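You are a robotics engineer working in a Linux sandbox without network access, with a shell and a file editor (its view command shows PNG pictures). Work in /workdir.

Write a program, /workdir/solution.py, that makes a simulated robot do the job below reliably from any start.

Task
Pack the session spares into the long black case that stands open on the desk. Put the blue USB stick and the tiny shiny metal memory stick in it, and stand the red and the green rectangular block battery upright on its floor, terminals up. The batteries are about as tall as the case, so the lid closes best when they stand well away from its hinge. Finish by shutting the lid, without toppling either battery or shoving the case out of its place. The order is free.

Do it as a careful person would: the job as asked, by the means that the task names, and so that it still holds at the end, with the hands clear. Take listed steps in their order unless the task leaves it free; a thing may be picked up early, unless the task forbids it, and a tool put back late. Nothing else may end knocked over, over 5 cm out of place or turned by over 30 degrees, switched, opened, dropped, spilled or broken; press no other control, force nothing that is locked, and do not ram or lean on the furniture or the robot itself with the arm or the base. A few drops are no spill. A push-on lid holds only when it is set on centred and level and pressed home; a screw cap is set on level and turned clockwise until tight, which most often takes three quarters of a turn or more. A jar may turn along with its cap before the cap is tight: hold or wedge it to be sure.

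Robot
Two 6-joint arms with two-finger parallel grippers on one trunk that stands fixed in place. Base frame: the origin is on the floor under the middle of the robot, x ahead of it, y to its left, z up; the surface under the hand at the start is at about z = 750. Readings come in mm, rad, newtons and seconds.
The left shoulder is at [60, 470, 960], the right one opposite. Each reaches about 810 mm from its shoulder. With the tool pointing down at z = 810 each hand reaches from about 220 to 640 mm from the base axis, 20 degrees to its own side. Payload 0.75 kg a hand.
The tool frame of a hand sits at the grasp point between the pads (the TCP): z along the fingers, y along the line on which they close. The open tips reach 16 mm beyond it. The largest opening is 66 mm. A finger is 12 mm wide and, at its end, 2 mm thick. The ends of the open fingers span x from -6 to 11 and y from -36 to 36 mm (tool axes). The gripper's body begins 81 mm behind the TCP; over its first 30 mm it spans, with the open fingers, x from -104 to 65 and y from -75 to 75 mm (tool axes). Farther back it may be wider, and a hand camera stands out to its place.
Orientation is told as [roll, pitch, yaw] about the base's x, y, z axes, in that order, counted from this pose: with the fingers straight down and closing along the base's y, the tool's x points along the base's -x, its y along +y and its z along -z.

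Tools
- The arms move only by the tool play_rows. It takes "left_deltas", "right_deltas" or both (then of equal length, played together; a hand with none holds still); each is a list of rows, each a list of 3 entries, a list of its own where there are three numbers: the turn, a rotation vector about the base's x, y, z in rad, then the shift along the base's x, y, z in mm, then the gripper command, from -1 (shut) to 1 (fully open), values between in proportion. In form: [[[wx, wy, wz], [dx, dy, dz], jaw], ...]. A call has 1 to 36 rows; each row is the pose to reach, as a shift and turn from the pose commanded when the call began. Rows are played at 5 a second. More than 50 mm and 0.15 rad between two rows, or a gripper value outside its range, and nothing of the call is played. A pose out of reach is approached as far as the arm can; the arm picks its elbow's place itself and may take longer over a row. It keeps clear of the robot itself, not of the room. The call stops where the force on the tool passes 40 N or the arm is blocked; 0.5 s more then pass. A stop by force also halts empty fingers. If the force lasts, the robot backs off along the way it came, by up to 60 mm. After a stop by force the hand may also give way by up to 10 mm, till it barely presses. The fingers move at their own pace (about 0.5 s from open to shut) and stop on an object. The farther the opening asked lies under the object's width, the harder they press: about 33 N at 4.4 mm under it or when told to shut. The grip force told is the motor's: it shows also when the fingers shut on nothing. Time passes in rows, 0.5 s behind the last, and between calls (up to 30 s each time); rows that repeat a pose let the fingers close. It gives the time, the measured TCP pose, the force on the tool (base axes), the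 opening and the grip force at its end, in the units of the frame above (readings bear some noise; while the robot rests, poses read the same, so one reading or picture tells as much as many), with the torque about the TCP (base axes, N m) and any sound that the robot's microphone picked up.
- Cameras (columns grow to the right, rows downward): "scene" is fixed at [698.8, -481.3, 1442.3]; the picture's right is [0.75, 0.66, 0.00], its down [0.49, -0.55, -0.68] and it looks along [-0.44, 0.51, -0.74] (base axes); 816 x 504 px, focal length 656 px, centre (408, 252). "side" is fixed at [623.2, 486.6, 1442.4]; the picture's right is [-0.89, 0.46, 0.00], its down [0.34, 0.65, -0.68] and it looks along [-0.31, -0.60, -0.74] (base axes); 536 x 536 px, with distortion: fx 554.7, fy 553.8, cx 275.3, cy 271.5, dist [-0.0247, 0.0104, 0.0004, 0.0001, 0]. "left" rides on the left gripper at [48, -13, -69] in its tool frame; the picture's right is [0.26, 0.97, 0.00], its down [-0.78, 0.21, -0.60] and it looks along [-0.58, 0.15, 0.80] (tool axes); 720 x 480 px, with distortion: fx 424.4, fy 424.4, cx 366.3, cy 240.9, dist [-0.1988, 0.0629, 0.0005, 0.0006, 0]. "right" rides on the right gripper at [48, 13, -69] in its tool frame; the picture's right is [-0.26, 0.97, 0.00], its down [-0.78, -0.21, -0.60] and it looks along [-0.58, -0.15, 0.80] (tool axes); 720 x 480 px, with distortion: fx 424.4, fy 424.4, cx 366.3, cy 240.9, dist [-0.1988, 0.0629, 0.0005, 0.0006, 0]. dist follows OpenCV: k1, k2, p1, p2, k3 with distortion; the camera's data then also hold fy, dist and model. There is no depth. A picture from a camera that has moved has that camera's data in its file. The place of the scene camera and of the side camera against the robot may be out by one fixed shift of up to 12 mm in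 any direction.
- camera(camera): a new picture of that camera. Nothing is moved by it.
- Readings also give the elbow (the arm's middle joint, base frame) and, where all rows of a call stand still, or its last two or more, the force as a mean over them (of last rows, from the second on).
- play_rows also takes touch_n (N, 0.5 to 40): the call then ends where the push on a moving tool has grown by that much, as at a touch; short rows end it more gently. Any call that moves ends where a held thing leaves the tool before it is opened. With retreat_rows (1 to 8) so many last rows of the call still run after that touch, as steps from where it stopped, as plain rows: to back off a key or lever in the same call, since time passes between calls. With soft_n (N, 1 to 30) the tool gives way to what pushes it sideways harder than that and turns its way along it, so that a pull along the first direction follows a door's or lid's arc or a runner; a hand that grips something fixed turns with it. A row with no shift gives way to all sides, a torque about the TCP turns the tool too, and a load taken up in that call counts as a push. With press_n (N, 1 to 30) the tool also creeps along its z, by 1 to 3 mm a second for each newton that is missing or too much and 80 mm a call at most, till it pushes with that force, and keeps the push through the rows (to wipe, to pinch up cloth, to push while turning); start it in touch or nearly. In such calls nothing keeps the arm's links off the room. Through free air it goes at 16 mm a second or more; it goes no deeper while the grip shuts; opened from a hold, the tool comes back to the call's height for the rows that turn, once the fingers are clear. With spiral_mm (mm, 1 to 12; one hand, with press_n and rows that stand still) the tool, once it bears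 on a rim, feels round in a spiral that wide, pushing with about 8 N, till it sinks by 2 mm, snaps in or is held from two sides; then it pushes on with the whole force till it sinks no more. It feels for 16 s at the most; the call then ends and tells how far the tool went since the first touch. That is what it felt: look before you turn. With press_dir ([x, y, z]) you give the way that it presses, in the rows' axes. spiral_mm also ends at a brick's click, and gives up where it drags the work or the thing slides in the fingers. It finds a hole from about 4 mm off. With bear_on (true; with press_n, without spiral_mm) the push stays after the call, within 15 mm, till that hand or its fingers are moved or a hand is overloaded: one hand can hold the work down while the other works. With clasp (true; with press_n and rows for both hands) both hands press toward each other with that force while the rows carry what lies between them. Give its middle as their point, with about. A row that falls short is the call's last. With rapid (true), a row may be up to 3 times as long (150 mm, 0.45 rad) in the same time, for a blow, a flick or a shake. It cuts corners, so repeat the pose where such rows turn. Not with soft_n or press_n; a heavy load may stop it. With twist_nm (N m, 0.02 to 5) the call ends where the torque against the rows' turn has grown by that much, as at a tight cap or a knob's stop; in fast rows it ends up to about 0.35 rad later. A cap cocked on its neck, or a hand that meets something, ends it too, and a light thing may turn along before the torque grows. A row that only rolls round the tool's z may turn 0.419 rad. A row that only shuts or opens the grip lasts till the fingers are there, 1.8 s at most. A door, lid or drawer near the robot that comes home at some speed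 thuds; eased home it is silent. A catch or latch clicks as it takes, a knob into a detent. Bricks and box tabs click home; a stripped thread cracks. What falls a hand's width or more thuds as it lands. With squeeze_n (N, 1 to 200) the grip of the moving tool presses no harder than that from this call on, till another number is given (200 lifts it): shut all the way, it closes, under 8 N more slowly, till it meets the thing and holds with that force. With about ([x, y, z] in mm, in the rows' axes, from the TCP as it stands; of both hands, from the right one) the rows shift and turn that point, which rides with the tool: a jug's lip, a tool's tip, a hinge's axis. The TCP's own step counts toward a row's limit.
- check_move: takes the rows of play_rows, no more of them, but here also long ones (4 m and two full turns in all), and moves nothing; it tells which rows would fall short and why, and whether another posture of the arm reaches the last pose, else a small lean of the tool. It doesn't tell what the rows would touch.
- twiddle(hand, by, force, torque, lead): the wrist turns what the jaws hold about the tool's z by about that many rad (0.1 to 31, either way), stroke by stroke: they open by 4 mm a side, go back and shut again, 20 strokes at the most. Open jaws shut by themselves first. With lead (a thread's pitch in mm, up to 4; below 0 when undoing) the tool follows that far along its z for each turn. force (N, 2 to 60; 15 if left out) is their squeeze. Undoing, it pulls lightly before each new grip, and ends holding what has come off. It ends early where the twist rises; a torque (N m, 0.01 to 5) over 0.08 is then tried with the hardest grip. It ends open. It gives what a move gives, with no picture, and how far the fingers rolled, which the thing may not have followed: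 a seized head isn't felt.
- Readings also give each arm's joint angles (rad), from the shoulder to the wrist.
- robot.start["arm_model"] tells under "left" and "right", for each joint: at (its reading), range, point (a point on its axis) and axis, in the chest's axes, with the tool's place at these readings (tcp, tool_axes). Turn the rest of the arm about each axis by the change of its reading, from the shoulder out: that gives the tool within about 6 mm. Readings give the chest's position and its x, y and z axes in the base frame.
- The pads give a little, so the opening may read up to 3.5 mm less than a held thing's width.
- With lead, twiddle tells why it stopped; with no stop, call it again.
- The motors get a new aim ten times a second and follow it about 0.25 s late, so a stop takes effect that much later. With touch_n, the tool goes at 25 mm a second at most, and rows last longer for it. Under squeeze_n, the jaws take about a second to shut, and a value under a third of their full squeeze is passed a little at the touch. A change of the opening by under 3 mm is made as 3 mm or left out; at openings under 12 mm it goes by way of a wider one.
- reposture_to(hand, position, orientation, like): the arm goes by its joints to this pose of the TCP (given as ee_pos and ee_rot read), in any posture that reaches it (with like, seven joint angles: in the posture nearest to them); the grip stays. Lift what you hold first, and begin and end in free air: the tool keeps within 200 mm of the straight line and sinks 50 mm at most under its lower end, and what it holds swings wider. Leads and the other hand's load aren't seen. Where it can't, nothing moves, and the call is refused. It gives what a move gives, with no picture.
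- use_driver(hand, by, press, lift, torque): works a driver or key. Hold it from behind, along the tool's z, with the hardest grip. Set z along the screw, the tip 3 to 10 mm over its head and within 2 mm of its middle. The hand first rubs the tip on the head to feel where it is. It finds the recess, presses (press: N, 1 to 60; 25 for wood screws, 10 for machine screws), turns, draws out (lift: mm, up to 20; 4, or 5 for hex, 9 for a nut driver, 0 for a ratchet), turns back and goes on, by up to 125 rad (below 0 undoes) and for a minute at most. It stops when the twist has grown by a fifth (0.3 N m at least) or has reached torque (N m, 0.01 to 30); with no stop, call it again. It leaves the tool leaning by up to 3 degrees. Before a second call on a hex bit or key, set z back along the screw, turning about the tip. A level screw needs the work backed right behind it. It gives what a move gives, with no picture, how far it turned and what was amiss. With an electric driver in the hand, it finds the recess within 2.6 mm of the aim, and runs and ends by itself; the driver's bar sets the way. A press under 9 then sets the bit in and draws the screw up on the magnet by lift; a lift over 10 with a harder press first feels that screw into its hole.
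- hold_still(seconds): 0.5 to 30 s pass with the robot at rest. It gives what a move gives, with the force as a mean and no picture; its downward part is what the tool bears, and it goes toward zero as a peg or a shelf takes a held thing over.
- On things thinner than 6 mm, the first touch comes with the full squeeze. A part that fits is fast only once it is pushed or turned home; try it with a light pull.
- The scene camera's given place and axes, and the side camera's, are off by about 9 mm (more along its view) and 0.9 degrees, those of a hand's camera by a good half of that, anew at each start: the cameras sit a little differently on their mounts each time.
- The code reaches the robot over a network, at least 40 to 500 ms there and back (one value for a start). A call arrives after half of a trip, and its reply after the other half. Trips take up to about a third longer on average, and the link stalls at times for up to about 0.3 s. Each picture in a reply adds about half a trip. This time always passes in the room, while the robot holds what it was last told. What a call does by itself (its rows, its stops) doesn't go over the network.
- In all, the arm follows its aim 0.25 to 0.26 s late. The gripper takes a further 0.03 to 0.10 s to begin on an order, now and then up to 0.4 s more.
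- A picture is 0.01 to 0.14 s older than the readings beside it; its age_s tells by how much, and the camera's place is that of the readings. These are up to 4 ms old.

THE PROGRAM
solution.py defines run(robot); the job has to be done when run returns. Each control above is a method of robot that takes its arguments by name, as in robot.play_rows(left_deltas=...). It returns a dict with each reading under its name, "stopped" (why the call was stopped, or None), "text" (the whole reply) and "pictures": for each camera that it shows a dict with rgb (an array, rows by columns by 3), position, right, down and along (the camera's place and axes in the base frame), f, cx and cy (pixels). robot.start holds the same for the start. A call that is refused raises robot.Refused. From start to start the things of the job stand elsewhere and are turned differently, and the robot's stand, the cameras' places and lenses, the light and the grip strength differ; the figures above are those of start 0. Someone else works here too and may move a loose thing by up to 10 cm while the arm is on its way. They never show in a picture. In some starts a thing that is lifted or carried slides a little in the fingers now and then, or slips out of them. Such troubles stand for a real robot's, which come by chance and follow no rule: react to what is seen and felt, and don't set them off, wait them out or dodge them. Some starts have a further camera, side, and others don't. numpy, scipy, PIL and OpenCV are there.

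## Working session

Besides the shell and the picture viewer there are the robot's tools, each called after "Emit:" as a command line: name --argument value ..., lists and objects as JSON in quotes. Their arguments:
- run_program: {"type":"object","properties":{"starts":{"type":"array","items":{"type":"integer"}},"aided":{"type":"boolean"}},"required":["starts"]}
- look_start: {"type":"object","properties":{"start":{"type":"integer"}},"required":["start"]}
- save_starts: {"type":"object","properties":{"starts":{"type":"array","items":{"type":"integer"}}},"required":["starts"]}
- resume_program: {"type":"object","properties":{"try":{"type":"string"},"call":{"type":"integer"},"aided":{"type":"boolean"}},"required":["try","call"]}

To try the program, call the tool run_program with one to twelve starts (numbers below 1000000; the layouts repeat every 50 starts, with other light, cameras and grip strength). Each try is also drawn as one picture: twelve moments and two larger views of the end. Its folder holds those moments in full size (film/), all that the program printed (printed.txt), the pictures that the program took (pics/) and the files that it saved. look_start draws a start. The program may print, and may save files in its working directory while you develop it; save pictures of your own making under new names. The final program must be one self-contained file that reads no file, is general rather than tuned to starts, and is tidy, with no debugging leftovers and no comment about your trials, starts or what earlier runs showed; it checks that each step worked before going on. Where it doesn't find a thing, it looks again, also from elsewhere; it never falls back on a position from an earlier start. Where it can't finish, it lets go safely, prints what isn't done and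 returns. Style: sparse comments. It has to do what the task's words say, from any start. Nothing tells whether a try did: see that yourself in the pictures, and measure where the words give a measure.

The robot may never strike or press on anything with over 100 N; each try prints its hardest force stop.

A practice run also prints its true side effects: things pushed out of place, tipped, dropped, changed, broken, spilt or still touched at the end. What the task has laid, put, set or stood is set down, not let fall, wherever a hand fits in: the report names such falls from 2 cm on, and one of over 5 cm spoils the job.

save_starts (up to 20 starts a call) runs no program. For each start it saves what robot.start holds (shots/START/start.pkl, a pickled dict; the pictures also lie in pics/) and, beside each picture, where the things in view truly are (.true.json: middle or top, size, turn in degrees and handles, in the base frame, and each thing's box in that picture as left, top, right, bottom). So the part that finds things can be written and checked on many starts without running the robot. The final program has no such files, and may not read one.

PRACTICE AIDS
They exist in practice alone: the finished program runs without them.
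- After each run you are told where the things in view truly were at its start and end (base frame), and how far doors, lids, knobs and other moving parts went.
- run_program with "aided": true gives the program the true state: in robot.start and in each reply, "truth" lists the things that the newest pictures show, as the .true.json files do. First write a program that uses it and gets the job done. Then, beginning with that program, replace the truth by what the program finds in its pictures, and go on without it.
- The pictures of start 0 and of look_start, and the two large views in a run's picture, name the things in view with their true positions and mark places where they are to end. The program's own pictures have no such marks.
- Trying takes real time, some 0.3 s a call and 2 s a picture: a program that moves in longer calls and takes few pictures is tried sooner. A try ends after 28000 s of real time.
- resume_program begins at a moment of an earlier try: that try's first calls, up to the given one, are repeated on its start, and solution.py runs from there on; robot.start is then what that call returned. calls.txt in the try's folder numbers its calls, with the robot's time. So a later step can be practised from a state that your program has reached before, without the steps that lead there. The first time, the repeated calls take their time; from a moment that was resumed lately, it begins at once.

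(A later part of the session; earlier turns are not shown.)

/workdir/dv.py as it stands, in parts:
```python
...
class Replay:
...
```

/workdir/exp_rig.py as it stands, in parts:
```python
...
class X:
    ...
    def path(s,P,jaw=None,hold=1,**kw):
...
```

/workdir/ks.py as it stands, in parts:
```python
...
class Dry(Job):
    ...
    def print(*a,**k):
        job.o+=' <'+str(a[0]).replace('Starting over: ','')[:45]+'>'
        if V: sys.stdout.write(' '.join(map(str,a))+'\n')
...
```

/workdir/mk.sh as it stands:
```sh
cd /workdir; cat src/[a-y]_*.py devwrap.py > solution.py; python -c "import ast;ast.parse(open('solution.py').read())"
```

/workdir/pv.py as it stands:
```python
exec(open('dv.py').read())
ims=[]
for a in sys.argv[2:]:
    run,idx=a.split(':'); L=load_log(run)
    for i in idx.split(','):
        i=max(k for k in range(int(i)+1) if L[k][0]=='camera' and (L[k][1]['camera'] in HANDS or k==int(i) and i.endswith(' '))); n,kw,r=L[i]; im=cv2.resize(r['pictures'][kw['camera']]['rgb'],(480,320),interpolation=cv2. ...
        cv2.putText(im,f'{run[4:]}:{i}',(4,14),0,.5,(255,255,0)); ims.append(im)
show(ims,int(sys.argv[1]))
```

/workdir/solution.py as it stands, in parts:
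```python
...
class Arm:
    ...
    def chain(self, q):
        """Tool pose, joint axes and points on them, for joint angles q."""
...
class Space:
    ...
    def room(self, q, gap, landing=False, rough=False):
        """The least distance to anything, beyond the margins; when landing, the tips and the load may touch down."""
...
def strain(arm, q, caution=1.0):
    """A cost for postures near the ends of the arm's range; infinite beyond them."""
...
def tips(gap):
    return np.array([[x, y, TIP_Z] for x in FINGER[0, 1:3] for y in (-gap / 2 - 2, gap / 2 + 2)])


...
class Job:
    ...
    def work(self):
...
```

View /workdir/dev/m.png

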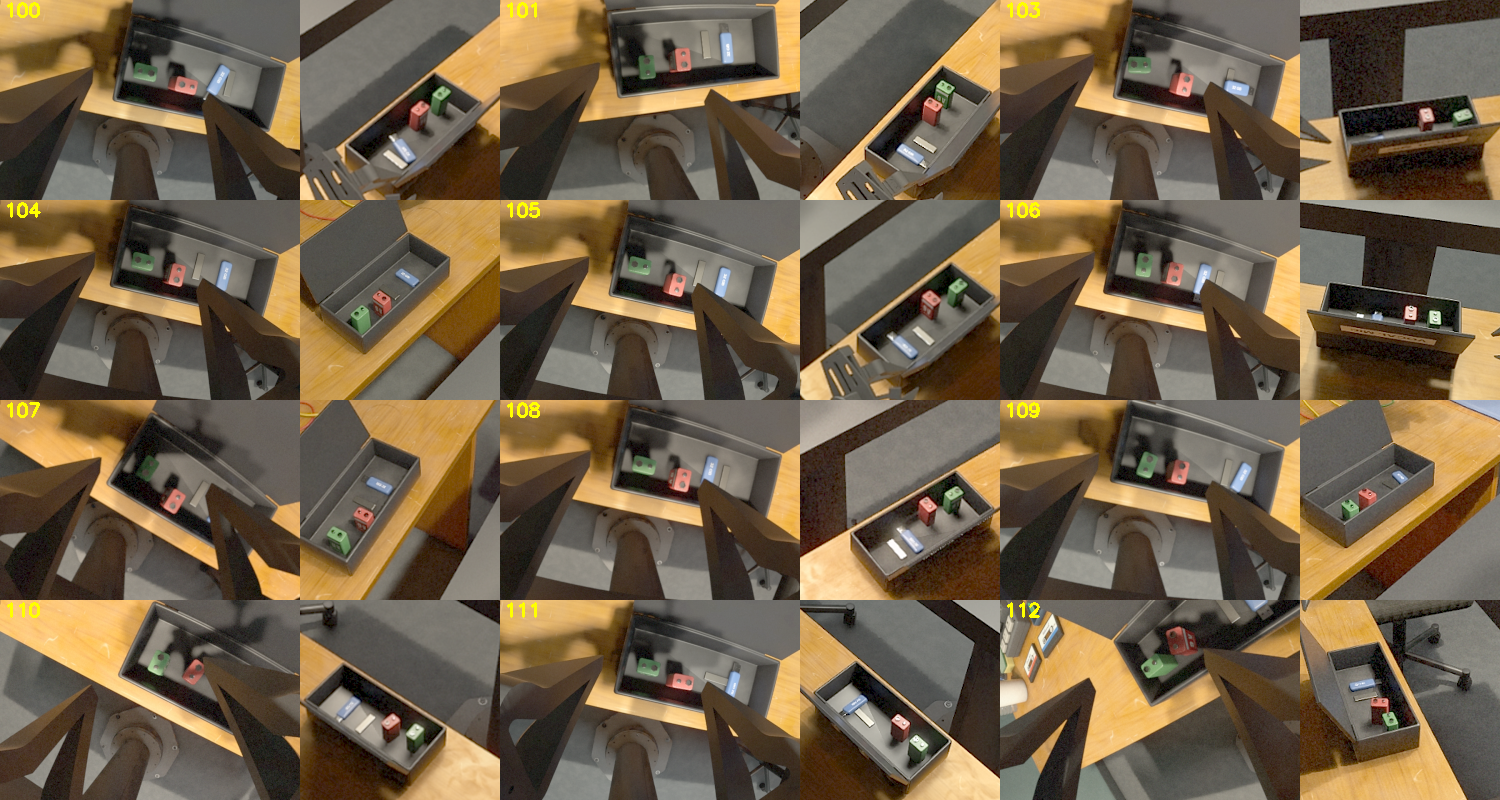

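Emit:
run_program --starts '[102,113,114,115,116,117,118,119,121,122,123,124]'

```text
start 102: the program ran to its end; ended at 344 s after 136 calls; force stops 0; side effects: none; picture: runs/023_start102/film.png
truly, at the start (base frame, mm): usb stick middle [403.0, -369.0, 754.0], turned 1.0 degrees; microphone case inside top [430.0, -50.0, 755.0], turned -90.0 degrees; memory stick middle [525.0, -114.0, 752.0], turned -121.0 degrees; block battery middle [463.0, 119.0, 774.0], turned 111.0 degrees; block battery middle [590.0, 90.0, 774.0], turned 30.0 degrees; microphone case lid middle [505.0, -50.0, 848.0], turned to 115.0 degrees (shut 0.0, open 115.0); microphone case middle [430.0, -50.0, 776.0], turned -90.0 degrees; percussion shaker middle [665.0, 135.0, 805.0], turned -90.0 degrees; touch stylus middle [640.0, -1.0, 754.0], turned -85.0 degrees; cassette middle [655.0, 240.0, 755.0], turned -96.0 degrees
truly, at the end (base frame, mm): microphone case lid middle [433.0, -47.0, 806.0], turned to 1.2 degrees (shut 0.0, open 115.0); microfibre cloth middle [520.0, -599.0, 753.0], its own corners [[355.0, -430.0, 753.0], [353.0, -753.0, 754.0], [676.0, -761.0, 753.0], [678.0, -438.0, 755.0]], 100% lying open; cassette middle [670.0, 370.0, 755.0], turned -86.0 degrees; mug middle [675.0, 520.0, 797.0], turned 50.0 degrees; microphone case middle [435.0, -47.0, 776.0], turned -89.0 degrees; cassette middle [655.0, 240.0, 755.0], turned -96.0 degrees
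truly, parts that move: microphone case lid turns from 0 (shut) to 115 (open) degrees: 115 at the start, 1 to 115 on the way, 1.2 at the end; tape stop key slides from 0 (shut) to 4 (open) mm: -0 at the start, -0 to -0 on the way, -0 at the end

start 113: the program ran to its end; ended at 309 s after 123 calls; force stops 0; side effects: none; picture: runs/023_start113/film.png
truly, at the start (base frame, mm): usb stick middle [385.0, -244.0, 754.0], turned 114.0 degrees; microphone case inside top [430.0, 0.0, 755.0], turned -90.0 degrees; memory stick middle [533.0, -59.0, 752.0], turned -102.0 degrees; block battery middle [420.0, 219.0, 774.0], turned 11.0 degrees; block battery middle [510.0, 239.0, 774.0], turned 129.0 degrees; microphone case lid middle [505.0, 0.0, 848.0], turned to 115.0 degrees (shut 0.0, open 115.0); microphone case middle [430.0, 0.0, 776.0], turned -90.0 degrees; percussion shaker middle [665.0, 185.0, 805.0], turned -90.0 degrees; touch stylus middle [640.0, 50.0, 754.0], turned -85.0 degrees; cassette middle [655.0, 290.0, 755.0], turned -96.0 degrees
truly, at the end (base frame, mm): microphone case lid middle [431.0, 2.0, 806.0], turned to 1.0 degrees (shut 0.0, open 115.0); microfibre cloth middle [521.0, -549.0, 753.0], its own corners [[355.0, -379.0, 753.0], [353.0, -703.0, 754.0], [676.0, -711.0, 753.0], [678.0, -388.0, 755.0]], 100% lying open; cassette middle [655.0, 290.0, 755.0], turned -96.0 degrees; cassette middle [670.0, 420.0, 755.0], turned -86.0 degrees; percussion shaker middle [665.0, 185.0, 805.0], turned -90.0 degrees; mug middle [675.0, 570.0, 797.0], turned 50.0 degrees; microphone case middle [433.0, 2.0, 776.0], turned -91.0 degrees
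truly, parts that move: microphone case lid turns from 0 (shut) to 115 (open) degrees: 115 at the start, 1 to 115 on the way, 1 at the end; tape stop key slides from 0 (shut) to 4 (open) mm: -0 at the start, -0 to -0 on the way, -0 at the end; second bay spring contact slides from 0 (shut) to 3 (open) mm: -0 at the start, -0 to -0 on the way, -0 at the end

start 114: the program ran to its end; ended at 293 s after 124 calls; force stops 0; side effects: none; picture: runs/023_start114/film.png
truly, at the start (base frame, mm): usb stick middle [328.0, -167.0, 754.0], turned 93.0 degrees; microphone case inside top [380.0, 0.0, 755.0], turned -90.0 degrees; memory stick middle [555.0, -306.0, 752.0], turned 111.0 degrees; block battery middle [315.0, 158.0, 774.0], turned -170.0 degrees; block battery middle [468.0, 144.0, 774.0], turned -65.0 degrees; microphone case lid middle [455.0, 0.0, 848.0], turned to 115.0 degrees (shut 0.0, open 115.0); microphone case middle [380.0, 0.0, 776.0], turned -90.0 degrees; percussion shaker middle [615.0, 185.0, 805.0], turned -90.0 degrees; touch stylus middle [590.0, 49.0, 754.0], turned -85.0 degrees
truly, at the end (base frame, mm): microphone case lid middle [379.0, 2.0, 806.0], turned to 1.1 degrees (shut 0.0, open 115.0); microfibre cloth middle [470.0, -549.0, 753.0], its own corners [[305.0, -380.0, 753.0], [303.0, -703.0, 754.0], [626.0, -711.0, 753.0], [628.0, -388.0, 755.0]], 100% lying open; cassette middle [605.0, 290.0, 755.0], turned -96.0 degrees; cassette middle [620.0, 420.0, 755.0], turned -86.0 degrees; mug middle [625.0, 570.0, 797.0], turned 50.0 degrees; percussion shaker middle [615.0, 185.0, 805.0], turned -90.0 degrees; microphone case middle [381.0, 2.0, 776.0], turned -89.0 degrees; tape stop key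 middle [722.0, 376.0, 795.0], slid to -0.0 (shut 0.0, open 4.0); tape play key middle [722.0, 420.0, 795.0], slid to -0.0 (shut 0.0, open 4.0); rechargeable battery middle [700.0, 300.0, 761.0], turned 0.0 degrees; tape rewind key middle [722.0, 464.0, 795.0], slid to -0.0 (shut 0.0, open 4.0); rechargeable battery middle [700.0, 268.0, 761.0], turned 0.0 degrees; battery tray middle [700.0, 270.0, 758.0], turned -90.0 degrees
truly, parts that move: microphone case lid turns from 0 (shut) to 115 (open) degrees: 115 at the start, 1 to 115 on the way, 1.1 at the end; tape stop key slides from 0 (shut) to 4 (open) mm: -0 at the start, -0 to -0 on the way, -0 at the end; tape play key slides from 0 (shut) to 4 (open) mm: -0 at the start, -0 to -0 on the way, -0 at the end; tape rewind key slides from 0 (shut) to 4 (open) mm: -0 at the start, -0 to -0 on the way, -0 at the end

start 115: the program ran to its end; ended at 291 s after 113 calls; force stops 0; side effects: none; picture: runs/023_start115/film.png
truly, at the start (base frame, mm): usb stick middle [399.0, -157.0, 754.0], turned 78.0 degrees; microphone case inside top [380.0, 0.0, 755.0], turned -90.0 degrees; memory stick middle [463.0, -271.0, 752.0], turned -9.0 degrees; block battery middle [365.0, 228.0, 774.0], turned 42.0 degrees; block battery middle [457.0, 209.0, 774.0], turned -141.0 degrees; microphone case lid middle [455.0, 0.0, 848.0], turned to 115.0 degrees (shut 0.0, open 115.0); microphone case middle [380.0, 0.0, 776.0], turned -90.0 degrees; percussion shaker middle [615.0, 185.0, 805.0], turned -90.0 degrees; touch stylus middle [590.0, 50.0, 754.0], turned -85.0 degrees; cassette middle [605.0, 290.0, 755.0], turned -96.0 degrees; yellow patch lead middle [680.0, -164.0, 769.0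]; red patch lead middle [688.0, -87.0, 769.0]; screen cleaning pad middle [685.0, 70.0, 764.0], turned -98.0 degrees
truly, at the end (base frame, mm): microphone case lid middle [379.0, -1.0, 806.0], turned to 1.1 degrees (shut 0.0, open 115.0); microfibre cloth middle [471.0, -549.0, 753.0], its own corners [[305.0, -379.0, 753.0], [303.0, -703.0, 754.0], [626.0, -711.0, 753.0], [628.0, -388.0, 755.0]], 100% lying open; cassette middle [605.0, 290.0, 755.0], turned -96.0 degrees; cassette middle [620.0, 420.0, 755.0], turned -86.0 degrees; mug middle [625.0, 570.0, 797.0], turned 50.0 degrees; percussion shaker middle [615.0, 185.0, 805.0], turned -90.0 degrees; microphone case middle [381.0, -1.0, 776.0], turned -90.0 degrees; lid middle [630.0, 690.0, 960.0], turned -90.0 degrees; tape stop key middle [722.0, 376.0, 795.0], slid to -0.0 (shut 0.0, open 4.0); tape play key middle [722.0, 420.0, 795.0], slid to -0.0 (shut 0.0, open 4.0); rechargeable battery middle [700.0, 301.0, 761.0], turned 0.0 degrees; green patch lead middle [699.0, -266.0, 771.0]; headphone lead middle [724.0, -352.0, 786.0]; tape rewind key middle [722.0, 464.0, 795.0], slid to -0.0 (shut 0.0, open 4.0); rechargeable battery middle [700.0, 269.0, 761.0], turned 0.0 degrees
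truly, parts that move: microphone case lid turns from 0 (shut) to 115 (open) degrees: 115 at the start, 1 to 115 on the way, 1.1 at the end; tape stop key slides from 0 (shut) to 4 (open) mm: -0 at the start, -0 to -0 on the way, -0 at the end; tape play key slides from 0 (shut) to 4 (open) mm: -0 at the start, -0 to -0 on the way, -0 at the end; tape rewind key slides from 0 (shut) to 4 (open) mm: -0 at the start, -0 to -0 on the way, -0 at the end

start 116: the program ran to its end; ended at 298 s after 139 calls; force stops 0; side effects: none; picture: runs/023_start116/film.png
truly, at the start (base frame, mm): usb stick middle [374.0, -219.0, 754.0], turned 159.0 degrees; microphone case inside top [380.0, 0.0, 755.0], turned -90.0 degrees; memory stick middle [486.0, -132.0, 752.0], turned -56.0 degrees; block battery middle [376.0, 171.0, 774.0], turned 101.0 degrees; block battery middle [454.0, 221.0, 774.0], turned 165.0 degrees; microphone case lid middle [455.0, 0.0, 848.0], turned to 115.0 degrees (shut 0.0, open 115.0); microphone case middle [380.0, 0.0, 776.0], turned -90.0 degrees; percussion shaker middle [615.0, 185.0, 805.0], turned -90.0 degrees; touch stylus middle [590.0, 49.0, 754.0], turned -85.0 degrees; cassette middle [605.0, 290.0, 755.0], turned -96.0 degrees; yellow patch lead middle [680.0, -164.0, 769.0]; red patch lead middle [688.0, -87.0, 769.0]
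truly, at the end (base frame, mm): microphone case lid middle [378.0, 1.0, 806.0], turned to 1.1 degrees (shut 0.0, open 115.0); microfibre cloth middle [470.0, -549.0, 753.0], its own corners [[305.0, -380.0, 753.0], [303.0, -703.0, 754.0], [626.0, -711.0, 753.0], [628.0, -388.0, 755.0]], 100% lying open; cassette middle [605.0, 290.0, 755.0], turned -96.0 degrees; cassette middle [620.0, 420.0, 755.0], turned -86.0 degrees; percussion shaker middle [615.0, 185.0, 805.0], turned -90.0 degrees; mug middle [625.0, 570.0, 797.0], turned 50.0 degrees; microphone case middle [380.0, 1.0, 776.0], turned -90.0 degrees; tape stop key middle [722.0, 376.0, 795.0], slid to -0.0 (shut 0.0, open 4.0); rechargeable battery middle [700.0, 300.0, 761.0], turned 0.0 degrees; tape play key middle [722.0, 420.0, 795.0], slid to -0.0 (shut 0.0, open 4.0); lid middle [630.0, 690.0, 960.0], turned -90.0 degrees; green patch lead middle [699.0, -266.0, 771.0]; headphone lead middle [724.0, -352.0, 786.0]; tape rewind key middle [722.0, 464.0, 795.0], slid to -0.0 (shut 0.0, open 4.0); rechargeable battery middle [700.0, 268.0, 761.0], turned 0.0 degrees; battery tray middle [700.0, 270.0, 758.0], turned -90.0 degrees
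truly, parts that move: microphone case lid turns from 0 (shut) to 115 (open) degrees: 115 at the start, 1.1 to 115 on the way, 1.1 at the end; tape stop key slides from 0 (shut) to 4 (open) mm: -0 at the start, -0 to -0 on the way, -0 at the end; tape play key slides from 0 (shut) to 4 (open) mm: -0 at the start, -0 to -0 on the way, -0 at the end; tape rewind key slides from 0 (shut) to 4 (open) mm: -0 at the start, -0 to -0 on the way, -0 at the end
Starting over: the memory stick is not where it was

start 117: the program ran to its end; ended at 329 s after 130 calls; force stops 0; side effects: none; picture: runs/023_start117/film.png
truly, at the start (base frame, mm): usb stick middle [448.0, -189.0, 754.0], turned 65.0 degrees; microphone case inside top [430.0, 0.0, 755.0], turned -90.0 degrees; memory stick middle [557.0, -167.0, 752.0], turned -132.0 degrees; block battery middle [387.0, 170.0, 774.0], turned -32.0 degrees; block battery middle [526.0, 135.0, 774.0], turned 34.0 degrees; microphone case lid middle [505.0, 0.0, 848.0], turned to 115.0 degrees (shut 0.0, open 115.0); microphone case middle [430.0, 0.0, 776.0], turned -90.0 degrees; touch stylus middle [640.0, 49.0, 754.0], turned -85.0 degrees
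truly, at the end (base frame, mm): microphone case lid middle [431.0, 2.0, 806.0], turned to 1.1 degrees (shut 0.0, open 115.0); microfibre cloth middle [520.0, -549.0, 753.0], its own corners [[355.0, -380.0, 753.0], [353.0, -703.0, 754.0], [676.0, -711.0, 753.0], [678.0, -388.0, 755.0]], 100% lying open; cassette middle [655.0, 290.0, 755.0], turned -96.0 degrees; cassette middle [670.0, 420.0, 755.0], turned -86.0 degrees; percussion shaker middle [665.0, 185.0, 805.0], turned -90.0 degrees; mug middle [675.0, 570.0, 797.0], turned 50.0 degrees; microphone case middle [433.0, 2.0, 776.0], turned -89.0 degrees
truly, parts that move: microphone case lid turns from 0 (shut) to 115 (open) degrees: 115 at the start, 1 to 115 on the way, 1.1 at the end

start 118: the program ran to its end; ended at 344 s after 137 calls; force stops 0; side effects: none; picture: runs/023_start118/film.png
truly, at the start (base frame, mm): usb stick middle [599.0, -126.0, 754.0], turned -164.0 degrees; microphone case inside top [480.0, 0.0, 755.0], turned -90.0 degrees; memory stick middle [580.0, -188.0, 752.0], turned -103.0 degrees; block battery middle [414.0, 223.0, 774.0], turned 68.0 degrees; block battery middle [531.0, 183.0, 774.0], turned -81.0 degrees; microphone case lid middle [555.0, 0.0, 848.0], turned to 115.0 degrees (shut 0.0, open 115.0); microphone case middle [480.0, 0.0, 776.0], turned -90.0 degrees; left control key middle [488.0, -928.0, 758.0], slid to -0.0 (shut 0.0, open 2.0); left shift key middle [506.0, -936.0, 759.0], slid to -0.0 (shut 0.0, open 2.0); function key middle [488.0, -951.0, 758.0], slid to -0.0 (shut 0.0, open 2.0); caps lock key middle [525.0, -931.0, 759.0], slid to -0.0 (shut 0.0, open 2.0); microfibre cloth middle [570.0, -549.0, 753.0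], its own corners [[405.0, -380.0, 753.0], [403.0, -703.0, 754.0], [726.0, -711.0, 753.0], [728.0, -388.0, 755.0]], 100% lying open; tab key middle [544.0, -929.0, 760.0], slid to -0.0 (shut 0.0, open 2.0); left alt key middle [487.0, -975.0, 758.0], slid to -0.0 (shut 0.0, open 2.0); z key middle [506.0, -966.0, 759.0], slid to -0.0 (shut 0.0, open 2.0); a key middle [525.0, -957.0, 759.0], slid to -0.0 (shut 0.0, open 2.0)
truly, at the end (base frame, mm): microphone case lid middle [481.0, -1.0, 806.0], turned to 1.1 degrees (shut 0.0, open 115.0); microfibre cloth middle [570.0, -549.0, 753.0], its own corners [[405.0, -380.0, 753.0], [403.0, -703.0, 754.0], [726.0, -711.0, 753.0], [728.0, -388.0, 755.0]], 100% lying open; cassette middle [705.0, 290.0, 755.0], turned -96.0 degrees
truly, parts that move: microphone case lid turns from 0 (shut) to 115 (open) degrees: 115 at the start, 1 to 115 on the way, 1.1 at the end; left control key slides from 0 (shut) to 2 (open) mm: -0 at the start, -0 to -0 on the way, -0 at the end; left shift key slides from 0 (shut) to 2 (open) mm: -0 at the start, -0 to -0 on the way, -0 at the end; function key slides from 0 (shut) to 2 (open) mm: -0 at the start, -0 to -0 on the way, -0 at the end; caps lock key slides from 0 (shut) to 2 (open) mm: -0 at the start, -0 to -0 on the way, -0 at the end; tab key slides from 0 (shut) to 2 (open) mm: -0 at the start, -0 to -0 on the way, -0 at the end; left alt key slides from 0 (shut) to 2 (open) mm: -0 at the start, -0 to -0 on the way, -0 at the end; z key slides from 0 (shut) to 2 (open) mm: -0 at the start, -0 to -0 on the way, -0 at the end

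start 119: the program ran to its end; ended at 268 s after 122 calls; force stops 0; side effects: none; picture: runs/023_start119/film.png
truly, at the start (base frame, mm): usb stick middle [377.0, -220.0, 754.0], turned -36.0 degrees; microphone case inside top [430.0, 0.0, 755.0], turned -90.0 degrees; memory stick middle [594.0, -279.0, 752.0], turned 125.0 degrees; block battery middle [408.0, 206.0, 774.0], turned -163.0 degrees; block battery middle [557.0, 164.0, 774.0], turned 47.0 degrees; microphone case lid middle [505.0, 0.0, 848.0], turned to 115.0 degrees (shut 0.0, open 115.0); microphone case middle [430.0, 0.0, 776.0], turned -90.0 degrees
truly, at the end (base frame, mm): microphone case lid middle [427.0, 0.0, 806.0], turned to 1.3 degrees (shut 0.0, open 115.0); microfibre cloth middle [521.0, -549.0, 753.0], its own corners [[355.0, -379.0, 753.0], [353.0, -703.0, 754.0], [676.0, -711.0, 753.0], [678.0, -388.0, 755.0]], 100% lying open; cassette middle [655.0, 290.0, 755.0], turned -96.0 degrees; cassette middle [670.0, 420.0, 755.0], turned -86.0 degrees; percussion shaker middle [665.0, 185.0, 805.0], turned -90.0 degrees; mug middle [675.0, 570.0, 797.0], turned 50.0 degrees; microphone case middle [429.0, 0.0, 776.0], turned -90.0 degrees
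truly, parts that move: microphone case lid turns from 0 (shut) to 115 (open) degrees: 115 at the start, 1.2 to 115 on the way, 1.3 at the end

start 121: the program ran to its end; ended at 271 s after 117 calls; force stops 0; side effects: none; picture: runs/023_start121/film.png
truly, at the start (base frame, mm): usb stick middle [417.0, -333.0, 754.0], turned -159.0 degrees; microphone case inside top [430.0, -50.0, 755.0], turned -90.0 degrees; memory stick middle [568.0, -289.0, 752.0], turned -114.0 degrees; block battery middle [444.0, 169.0, 774.0], turned -137.0 degrees; block battery middle [576.0, 125.0, 774.0], turned -83.0 degrees; microphone case lid middle [505.0, -50.0, 848.0], turned to 115.0 degrees (shut 0.0, open 115.0); microphone case middle [430.0, -50.0, 776.0], turned -90.0 degrees; percussion shaker middle [665.0, 135.0, 805.0], turned -90.0 degrees; touch stylus middle [640.0, -1.0, 754.0], turned -85.0 degrees; cassette middle [655.0, 240.0, 755.0], turned -96.0 degrees
truly, at the end (base frame, mm): microphone case lid middle [427.0, -50.0, 806.0], turned to 1.3 degrees (shut 0.0, open 115.0); microfibre cloth middle [520.0, -599.0, 753.0], its own corners [[355.0, -430.0, 753.0], [353.0, -753.0, 754.0], [676.0, -761.0, 753.0], [678.0, -438.0, 755.0]], 100% lying open; microphone case middle [429.0, -50.0, 776.0], turned -90.0 degrees; cassette middle [670.0, 370.0, 755.0], turned -86.0 degrees; mug middle [675.0, 520.0, 797.0], turned 50.0 degrees; cassette middle [655.0, 240.0, 755.0], turned -96.0 degrees
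truly, parts that move: microphone case lid turns from 0 (shut) to 115 (open) degrees: 115 at the start, 1.3 to 115 on the way, 1.3 at the end

start 122: the program ran to its end; ended at 240 s after 110 calls; force stops 0; side effects: none; picture: runs/023_start122/film.png
truly, at the start (base frame, mm): usb stick middle [408.0, -263.0, 754.0], turned 1.0 degrees; microphone case inside top [430.0, -50.0, 755.0], turned -90.0 degrees; memory stick middle [554.0, -162.0, 752.0], turned -176.0 degrees; block battery middle [376.0, 83.0, 774.0], turned 172.0 degrees; block battery middle [449.0, 195.0, 774.0], turned -19.0 degrees; microphone case lid middle [505.0, -50.0, 848.0], turned to 115.0 degrees (shut 0.0, open 115.0); microphone case middle [430.0, -50.0, 776.0], turned -90.0 degrees; percussion shaker middle [665.0, 135.0, 805.0], turned -90.0 degrees; touch stylus middle [640.0, -1.0, 754.0], turned -85.0 degrees; cassette middle [655.0, 240.0, 755.0], turned -96.0 degrees
truly, at the end (base frame, mm): microphone case lid middle [428.0, -51.0, 806.0], turned to 1.3 degrees (shut 0.0, open 115.0); microfibre cloth middle [520.0, -599.0, 753.0], its own corners [[355.0, -430.0, 753.0], [353.0, -753.0, 754.0], [676.0, -761.0, 753.0], [678.0, -438.0, 755.0]], 100% lying open; microphone case middle [430.0, -51.0, 776.0], turned -90.0 degrees; cassette middle [670.0, 370.0, 755.0], turned -86.0 degrees; mug middle [675.0, 520.0, 797.0], turned 50.0 degrees; cassette middle [655.0, 240.0, 755.0], turned -96.0 degrees
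truly, parts that move: microphone case lid turns from 0 (shut) to 115 (open) degrees: 115 at the start, 1.1 to 115 on the way, 1.3 at the end

start 123: the program ran to its end; ended at 428 s after 195 calls; force stops 0; side effects: none; picture: runs/023_start123/film.png
truly, at the start (base frame, mm): usb stick middle [468.0, -355.0, 754.0], turned 80.0 degrees; microphone case inside top [480.0, -50.0, 755.0], turned -90.0 degrees; memory stick middle [573.0, -109.0, 752.0], turned -138.0 degrees; block battery middle [482.0, 173.0, 774.0], turned -151.0 degrees; block battery middle [507.0, 129.0, 774.0], turned 59.0 degrees; microphone case lid middle [555.0, -50.0, 848.0], turned to 115.0 degrees (shut 0.0, open 115.0); microphone case middle [480.0, -50.0, 776.0], turned -90.0 degrees; percussion shaker middle [715.0, 135.0, 805.0], turned -90.0 degrees
truly, at the end (base frame, mm): memory stick middle [568.0, -99.0, 752.0], turned -151.0 degrees; microphone case lid middle [486.0, -46.0, 806.0], turned to 1.2 degrees (shut 0.0, open 115.0); microfibre cloth middle [570.0, -599.0, 753.0], its own corners [[405.0, -430.0, 753.0], [403.0, -753.0, 754.0], [726.0, -761.0, 753.0], [728.0, -438.0, 755.0]], 100% lying open; microphone case middle [488.0, -47.0, 776.0], turned -93.0 degrees
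truly, parts that move: microphone case lid turns from 0 (shut) to 115 (open) degrees: 115 at the start, 1.2 to 115 on the way, 1.2 at the end
Starting over: the memory stick was missed
Starting over: the memory stick is out of reach
Starting over: the memory stick is out of reach
Starting over: the memory stick is out of reach
Not done: the memory stick is not packed.

start 124: the program ran to its end; ended at 265 s after 116 calls; force stops 0; side effects: none; picture: runs/023_start124/film.png
truly, at the start (base frame, mm): usb stick middle [543.0, -199.0, 754.0], turned 0.0 degrees; microphone case inside top [430.0, 0.0, 755.0], turned -90.0 degrees; memory stick middle [376.0, -227.0, 752.0], turned 96.0 degrees; block battery middle [379.0, 212.0, 774.0], turned -114.0 degrees; block battery middle [529.0, 162.0, 774.0], turned -56.0 degrees; microphone case lid middle [505.0, 0.0, 848.0], turned to 115.0 degrees (shut 0.0, open 115.0); microphone case middle [430.0, 0.0, 776.0], turned -90.0 degrees; left control key middle [438.0, -928.0, 758.0], slid to -0.0 (shut 0.0, open 2.0); left shift key middle [457.0, -936.0, 759.0], slid to -0.0 (shut 0.0, open 2.0); function key middle [438.0, -951.0, 758.0], slid to -0.0 (shut 0.0, open 2.0); microfibre cloth middle [521.0, -549.0, 753.0], its own corners [[355.0, -379.0, 753.0], [353.0, -703.0, 754.0], [676.0, -711.0, 753.0], [678.0, -388.0, 755.0]], 100% lying open; z key middle [456.0, -966.0, 759.0], slid to -0.0 (shut 0.0, open 2.0); left alt key middle [438.0, -975.0, 758.0], slid to -0.0 (shut 0.0, open 2.0); percussion shaker middle [665.0, 185.0, 805.0], turned -90.0 degrees; x key middle [456.0, -984.0, 759.0], slid to -0.0 (shut 0.0, open 2.0); touch stylus middle [640.0, 50.0, 754.0],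 turned -85.0 degrees
truly, at the end (base frame, mm): microphone case lid middle [428.0, 0.0, 806.0], turned to 1.1 degrees (shut 0.0, open 115.0); microfibre cloth middle [521.0, -549.0, 753.0], its own corners [[355.0, -379.0, 753.0], [353.0, -703.0, 754.0], [676.0, -711.0, 753.0], [678.0, -388.0, 755.0]], 100% lying open; cassette middle [655.0, 290.0, 755.0], turned -96.0 degrees; cassette middle [670.0, 420.0, 755.0], turned -86.0 degrees; mug middle [675.0, 570.0, 797.0], turned 50.0 degrees; percussion shaker middle [665.0, 185.0, 805.0], turned -90.0 degrees; microphone case middle [430.0, 0.0, 776.0], turned -90.0 degrees
truly, parts that move: microphone case lid turns from 0 (shut) to 115 (open) degrees: 115 at the start, 1.1 to 115 on the way, 1.1 at the end; left control key slides from 0 (shut) to 2 (open) mm: -0 at the start, -0 to -0 on the way, -0 at the end; left shift key slides from 0 (shut) to 2 (open) mm: -0 at the start, -0 to -0 on the way, -0 at the end; function key slides from 0 (shut) to 2 (open) mm: -0 at the start, -0 to -0 on the way, -0 at the end; z key slides from 0 (shut) to 2 (open) mm: -0 at the start, -0 to -0 on the way, -0 at the end; left alt key slides from 0 (shut) to 2 (open) mm: -0 at the start, -0 to -0 on the way, -0 at the end; x key slides from 0 (shut) to 2 (open) mm: -0 at the start, -0 to -0 on the way, -0 at the end
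```

```bash
cd /workdir && cp solution.py final_v1.py && sh mk.sh
```

```text
(no output)
```

Emit:
run_program --starts '[123,73]' --aided true

```text
start 123: the program ran to its end; ended at 626 s after 271 calls; force stops 0; side effects: none; picture: runs/024_start123/film.png
truly, at the start (base frame, mm): usb stick middle [468.0, -355.0, 754.0], turned 80.0 degrees; microphone case inside top [480.0, -50.0, 755.0], turned -90.0 degrees; memory stick middle [573.0, -109.0, 752.0], turned -138.0 degrees; block battery middle [482.0, 173.0, 774.0], turned -151.0 degrees; block battery middle [507.0, 129.0, 774.0], turned 59.0 degrees; microphone case lid middle [555.0, -50.0, 848.0], turned to 115.0 degrees (shut 0.0, open 115.0); microphone case middle [480.0, -50.0, 776.0], turned -90.0 degrees; percussion shaker middle [715.0, 135.0, 805.0], turned -90.0 degrees
truly, at the end (base frame, mm): memory stick middle [566.0, -90.0, 752.0], turned -150.0 degrees; microphone case lid middle [487.0, -48.0, 806.0], turned to 1.2 degrees (shut 0.0, open 115.0); microfibre cloth middle [570.0, -599.0, 753.0], its own corners [[405.0, -430.0, 753.0], [403.0, -753.0, 754.0], [726.0, -761.0, 753.0], [728.0, -438.0, 755.0]], 100% lying open; microphone case middle [489.0, -48.0, 776.0], turned -92.0 degrees
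truly, parts that move: microphone case lid turns from 0 (shut) to 115 (open) degrees: 115 at the start, 1.1 to 115 on the way, 1.2 at the end; tape stop key slides from 0 (shut) to 4 (open) mm: -0 at the start, -0 to -0 on the way, -0 at the end
Starting over: the memory stick was missed
Starting over: the memory stick was missed
Starting over: the memory stick is out of reach
Starting over: the memory stick is out of reach
Starting over: there is no room for the green battery
Not done: the memory stick is not packed.

start 73: the program ran to its end; ended at 566 s after 253 calls; force stops 0; side effects: none; picture: runs/024_start73/film.png
truly, at the start (base frame, mm): usb stick middle [468.0, -355.0, 754.0], turned 80.0 degrees; microphone case inside top [480.0, -50.0, 755.0], turned -90.0 degrees; memory stick middle [573.0, -109.0, 752.0], turned -138.0 degrees; block battery middle [482.0, 173.0, 774.0], turned -150.0 degrees; block battery middle [507.0, 129.0, 774.0], turned 59.0 degrees; microphone case lid middle [555.0, -50.0, 848.0], turned to 115.0 degrees (shut 0.0, open 115.0); microphone case middle [480.0, -50.0, 776.0], turned -90.0 degrees; percussion shaker middle [715.0, 135.0, 805.0], turned -90.0 degrees; touch stylus middle [690.0, 0.0, 754.0], turned -85.0 degrees
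truly, at the end (base frame, mm): memory stick middle [563.0, -89.0, 752.0], turned -143.0 degrees; microphone case lid middle [490.0, -39.0, 806.0], turned to 1.3 degrees (shut 0.0, open 115.0); microfibre cloth middle [571.0, -599.0, 753.0], its own corners [[405.0, -429.0, 753.0], [403.0, -753.0, 754.0], [726.0, -761.0, 753.0], [728.0, -438.0, 755.0]], 100% lying open; microphone case middle [492.0, -39.0, 776.0], turned -94.0 degrees
truly, parts that move: microphone case lid turns from 0 (shut) to 115 (open) degrees: 115 at the start, 1.2 to 115 on the way, 1.3 at the end
Starting over: the memory stick was missed
Starting over: the memory stick was missed
Starting over: the memory stick was missed
```

```bash
cd /workdir && for s in 123 73; do echo == $s; awk '/choose the memory/{f=1} f{print} /choose the (red|green)/{if(f) exit}' runs/024_start$s/out.txt | cut -c1-150 | head -50; done
```

```text
== 123
 35  73s choose the memory stick True 1.00 ((12.67 8.73 right True))
 38  80s watch 0.00 13935
 40  90s      T usb s [ -7. -50. 759.] -179.00 0 true-est 
 40  90s      T (microphone case lid 30.80)
 41  93s      T (microphone case lid 6.80)
 42  99s      T (microphone case lid 5.60)
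 43  99s confirm the memory stick 0.82 1.75
 44 100s      T (microphone case lid 5.50)
 46 102s confirm the memory stick 0.41 0.00
 50 107s at grasp [2.8 3.  2.5] 7.84 39.55
 51 109s      T memor [ 89. -48. 752.] -147.00 0 true-est 
 51 109s gap 0.00 12.00
 51 109s TROUBLE the memory stick was missed
 55 126s      T usb s [ -7. -50. 759.] -180.00 0 true-est 
 55 126s      T (microphone case lid 81.50)
 55 126s      T (481.00 -52.00 776.00 -90.00)
 56 130s      T usb s [ -6.1 -50.1 760. ] 180.00 0 true-est 
 56 130s      T (482.00 -52.00 776.00 -91.00)
 57 133s      T usb s [ -7.1 -50.1 759. ] 179.00 0 true-est 
 57 133s      T (484.00 -50.00 776.00 -91.00)
 75 159s shows []
 75 159s watch 0.00 13972
 75 159s case [479.9 -49.7  -1.1 115.6] 25.06
 75 159s find the red battery ((0.83 [477.2 174.5 774. ]) (0.21 [714.2 136.  763. ]))
 75 159s find the green battery ((0.72 [502.5 130.2 774. ]) (0.72 [502.5 130.5 774. ]))
 75 159s find the memory stick ((0.69 [565.5 -97.  752.5]) (0.41 [690.2 403.2 752.5]))
 75 159s choose the memory stick True 1.00 ()
 75 159s choose the memory stick True 0.40 ((13.25 8.82 right True))
 78 173s watch 0.00 13044
 80 184s      T (microphone case lid 32.10)
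 81 187s      T (microphone case lid 6.40)
 83 191s confirm the memory stick 0.41 1.25
 86 194s confirm the memory stick 0.40 1.75
 90 199s at grasp [1.  0.4 1.1] 8.64 29.68
 91 201s      T usb s [ -7.1 -50.1 759. ] 180.00 0 true-est 
 91 201s      T memor [ 84.7 -39.5 752. ] -151.00 0 true-est 
 91 201s gap 0.00 12.00
 91 201s TROUBLE the memory stick was missed
 92 203s      T memor [ 84.7 -37.5 752. ] -150.00 0 true-est 
 92 203s      T (483.00 -50.00 776.00 -91.00)
 93 205s      T memor [ 83.7 -38.5 752. ] -150.00 0 true-est 
 95 216s      T usb s [ -7.1 -50.1 759. ] 179.00 0 true-est 
 95 216s      T (microphone case lid 82.30)
 95 216s      T (485.00 -52.00 776.00 -91.00)
 96 220s      T usb s [ -7.2 -50.3 760. ] 179.00 0 true-est 
 96 220s      T (486.00 -52.00 776.00 -92.00)
 97 224s      T usb s [ -7.4 -50.5 759. ] 178.00 0 true-est 
 97 224s      T (489.00 -48.00 776.00 -93.00)
115 250s shows []
115 250s watch 0.08 13065
== 73
 36  76s choose the memory stick True 1.00 ((12.58 8.58 right True))
 39  82s watch 0.01 12991
 41  93s      T (microphone case lid 31.00)
 42  96s      T (microphone case lid 8.50)
 43 101s      T (microphone case lid 7.30)
 44 101s confirm the memory stick 0.62 2.75
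 45 103s      T (microphone case lid 7.10)
 47 104s confirm the memory stick 0.50 0.50
 52 111s at grasp [2.2 2.2 1.7] 7.91 33.95
 53 114s      T memor [ 89. -57. 752.] -150.00 0 true-est 
 53 114s      T (microphone case lid 7.00)
 53 114s gap 0.00 12.00
 53 114s TROUBLE the memory stick was missed
 55 117s      T memor [ 88. -58. 752.] -150.00 0 true-est 
 57 131s      T usb s [ -4. -54. 759.] -179.00 0 true-est 
 57 131s      T (microphone case lid 82.60)
 57 131s      T (481.00 -47.00 776.00 -90.00)
 58 135s      T usb s [ -5.1 -54.1 760. ] 180.00 1 true-est 
 58 135s      T (483.00 -47.00 777.00 -91.00)
 59 138s      T usb s [ -5.1 -54.1 759. ] 179.00 0 true-est 
 59 138s      T (485.00 -44.00 776.00 -91.00)
 77 164s shows []
 77 164s watch 0.61 13133
 77 164s case [481.7 -42.8  -0.5 116. ] 21.10
 77 164s find the red battery ((0.84 [478.2 175.5 774. ]) (0.23 [485.8 163.  759. ]))
 77 164s find the green battery ((0.77 [503.2 131.5 774. ]) (0.25 [802. 210. 763.]))
 77 164s find the memory stick ((0.66 [ 567.  -102.   752.5]) (0.66 [ 566.8 -102.   752.5]))
 77 164s choose the memory stick True 1.00 ()
 77 164s choose the memory stick True 0.40 ((13.15 8.92 right True))
 83 182s watch 0.00 13423
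 85 193s      T usb s [ -5.1 -54.1 759. ] 179.00 0 true-est 
 85 193s      T (microphone case lid 31.70)
 85 193s      T (485.00 -45.00 776.00 -91.00)
 86 196s      T (microphone case lid 7.20)
 86 196s      T (484.00 -45.00 776.00 -91.00)
 87 200s      T (microphone case lid 6.30)
 88 200s confirm the memory stick 0.49 1.00
 89 202s      T (microphone case lid 6.00)
 90 203s      T (microphone case lid 5.70)
 91 203s confirm the memory stick 0.62 0.90
 92 206s      T (microphone case lid 5.40)
 99 213s at grasp [2.8 2.2 6.1] 8.64 29.68
100 215s gap 0.00 12.00
100 215s TROUBLE the memory stick was missed
101 216s      T memor [ 86.  -57.5 753. ] -150.00 3 true-est 
104 230s      T usb s [ -4.1 -53.2 759. ] 179.00 0 true-est 
104 230s      T (microphone case lid 80.10)
104 230s      T (486.00 -47.00 776.00 -92.00)
105 234s      T usb s [ -4.1 -54.2 760. ] 179.00 0 true-est 
105 234s      T (486.00 -46.00 776.00 -92.00)
```

```bash
cd /workdir && awk 'NR>0 && $1>105' runs/024_start73/out.txt | grep -v "T (\|T block" | cut -c1-150 | head -48; cat > t26.py <<'E'
exec(open('dv.py').read())
for run,n in (('024_start123',51),('024_start123',91),('024_start73',53)):
    G={'say':lambda *a:None,'print':lambda *a:None}; s=open(f'/workdir/runs/{run}/solution.py').read().split('import pickle,traceback')[0]
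    exec(compile(s,'s','exec'),G); job=G['Job'](Replay(run,n)); P=[]
    _p=job.plan
    def plan(*a):
        r=_p(*a); P.append(r); return r
    job.plan=plan
    try: job.work()
    except End: pass
    g=P[-1][1]; arm=g.arm; R,p=arm.chain(g.path[-1])[:2]; b=job.scene.things[3].box
    print(run,n,'cost',g.cost,'open',g.opening,'z',R[:,2],'y',R[:,1],'long',b.R[:,0],'tips',(tips(g.opening)@R.T+p-b.centre+[0,0,2.5]).round(1).tolist(),'strain',strain(arm,g.path).max(),arm.lengths)
    print(' slant',np.degrees(np.arcsin(R[:,1]@b.R[:,0])),'room',G['Space'](job.scene,arm,g.thing).room(g.path,g.opening,True), 'F',[job.rig.robot.L[k][2].get('right_contact_force') for k in range(n-4,n+1)])
E
python t26.py; python pv.py 3 024_start123:43,46,86 024_start73:44,47,91
```

```text
106 237s      T usb s [ -5.1 -53.2 759. ] 178.00 0 true-est 
124 264s shows []
124 264s watch 0.00 13513
124 264s case [484.7 -44.3  -2.3 116. ] 20.43
124 264s find the red battery ((0.85 [478.2 174.5 774. ]) (0.25 [485.8 162.  759. ]))
124 264s find the green battery ((0.76 [503.8 130.5 774. ]) (0.26 [803.2 209.  763. ]))
124 264s find the memory stick ((0.66 [ 566.8 -103.   752.5]) (0.65 [ 567.  -102.8  752.5]))
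124 264s choose the memory stick True 1.00 ()
124 264s choose the memory stick True 0.40 ((13.11 8.87 right True))
128 279s watch 0.00 13123
133 297s confirm the memory stick 0.42 1.75
136 300s confirm the memory stick 0.63 0.79
138 304s at grasp [0.  1.7 2.4] 8.70 29.68
139 306s      T memor [ 79.7 -46.2 752. ] -153.00 0 true-est 
139 306s gap 0.00 12.00
139 306s TROUBLE the memory stick was missed
140 308s      T memor [ 77.5 -41.3 752. ] -143.00 0 true-est 
143 322s      T usb s [ -4.1 -54.2 759. ] 179.00 0 true-est 
144 326s      T usb s [ -5.1 -54.2 760. ] 178.00 1 true-est 
145 329s      T usb s [ -4.2 -54.4 759. ] 177.00 0 true-est 
163 356s shows []
163 356s watch 0.00 13300
163 356s case [489.9 -43.5  -3.4 115.6] 20.32
163 356s find the red battery ((0.85 [478.2 174.2 774. ]) (0.24 [485.5 161.8 759. ]))
163 356s find the green battery ((0.74 [503.8 130.  774. ]) (0.25 [801.8 209.  763. ]))
163 356s find the memory stick ((0.40 [697.8 402.8 752.5]) (0.40 [560.2 -89.8 752.5]))
168 383s find the memory stick ((0.69 [488.1 -98.5 757.5]) (0.40 [697.8 402.8 752.5]))
170 386s find the memory stick ((0.81 [488.1 -98.5 757.5]) (0.40 [697.8 402.8 752.5]))
171 394s choose the memory stick True 1.00 ((4.15 1.80 right False))
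173 400s confirm the memory stick 0.44 0.32
176 405s confirm the memory stick 0.31 2.01
180 411s at grasp [0.5 1.1 2.2] 1.54 28.00
181 413s      T usb s [ -4.9 -58.5 759. ] 175.00 0 true-est 
181 413s gap 16.70 12.00
182 416s      T usb s [-19.9 -59.5 815. ] 175.00 1 true-est [-4.2 -2.7  2.5]
183 418s      T usb s [  2.5 -21.9 846. ] 176.00 0 true-est [-3.6 -3.   2.8]
184 419s      T usb s [  2.5 -20.9 841. ] 176.00 0 true-est [-3.8 -3.3  1.8]
185 420s      T usb s [  1.6 -22.9 837. ] 177.00 0 true-est [-4.6 -2.5  1.8]
187 420s watch 0.00 12292
188 423s      T usb s [  2.7 -23.9 760. ] 176.00 0 true-est [-4.5 -3.7  2.6]
188 423s down [ 1.4 -0.3 -0. ] (3.30 3.90 7.40) 2.35 16.70
189 426s      T usb s [  2.7 -23.9 759. ] 176.00 0 true-est [-5.7 -2.5  1.9]
189 426s put [  5.8 -20.  757.5]
190 429s      T usb s [  3.7 -24.8 759. ] 176.00 0 true-est 
191 434s choose the red battery True 1.00 ((5.38 1.45 left False))
193 440s confirm the red battery 0.65 0.50
196 445s confirm the red battery 0.49 0.71
197 448s at grasp [-1.  -0.9  0.6] 1.39 34.00
024_start123 51 cost 7.8416284787367525 open 39.551326066061804 z [ 0.09  0.21 -0.97] y [ 0.08 -0.97 -0.21] long [0.76 0.65 0.  ] tips [[-6.7, 21.4, 7.2], [-3.2, -21.0, -1.9], [3.2, 22.0, 8.2], [6.7, -20.4, -0.9]] strain 2.087899786349482 [305.82 299.94 199.81]
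 slant -35.10474997888755 room [28.33 22.93 17.46 11.55  5.93  1.4 ] F [[-25.6, -16.4, 4.4], [-28.3, -17.6, 5.0], [-0.7, -0.6, 6.6], [2.9, 0.7, 8.3], [-1.9, -2.4, 3.9]]
024_start123 91 cost 8.643889391861844 open 29.678379565774993 z [ 0.18  0.23 -0.96] y [-0.14  0.97  0.21] long [0.85 0.53 0.  ] tips [[16.8, -9.6, 1.2], [12.2, 23.0, 8.2], [7.1, -10.6, -0.9], [2.4, 22.0, 6.1]] strain 2.4102555038311126 [305.82 299.94 199.81]
 slant 23.454317752353376 room [26.8  23.23 19.63 13.47  6.75  0.63] F [[-27.8, -18.3, 3.4], [-25.1, -17.3, 7.8], [-22.0, -15.8, 7.4], [-27.4, -19.1, 9.2], [-14.1, -10.6, 6.6]]
024_start73 53 cost 7.907912651600998 open 33.9513260660618 z [ 0.08  0.22 -0.97] y [ 0.1  -0.97 -0.21] long [0.74 0.67 0.  ] tips [[-7.0, 18.5, 6.6], [-3.0, -18.4, -1.3], [3.0, 19.3, 7.7], [6.9, -17.6, -0.2]] strain 2.1463902082439867 [305.83 299.96 199.71]
 slant -35.10136571662269 room [26.41 21.75 16.52 11.22  5.87  1.4 ] F [[-14.2, -9.3, 5.7], [-17.8, -12.1, 6.1], [-21.3, -13.0, 7.7], [-28.3, -18.4, 8.3], [6.8, 2.2, 6.7]]
```

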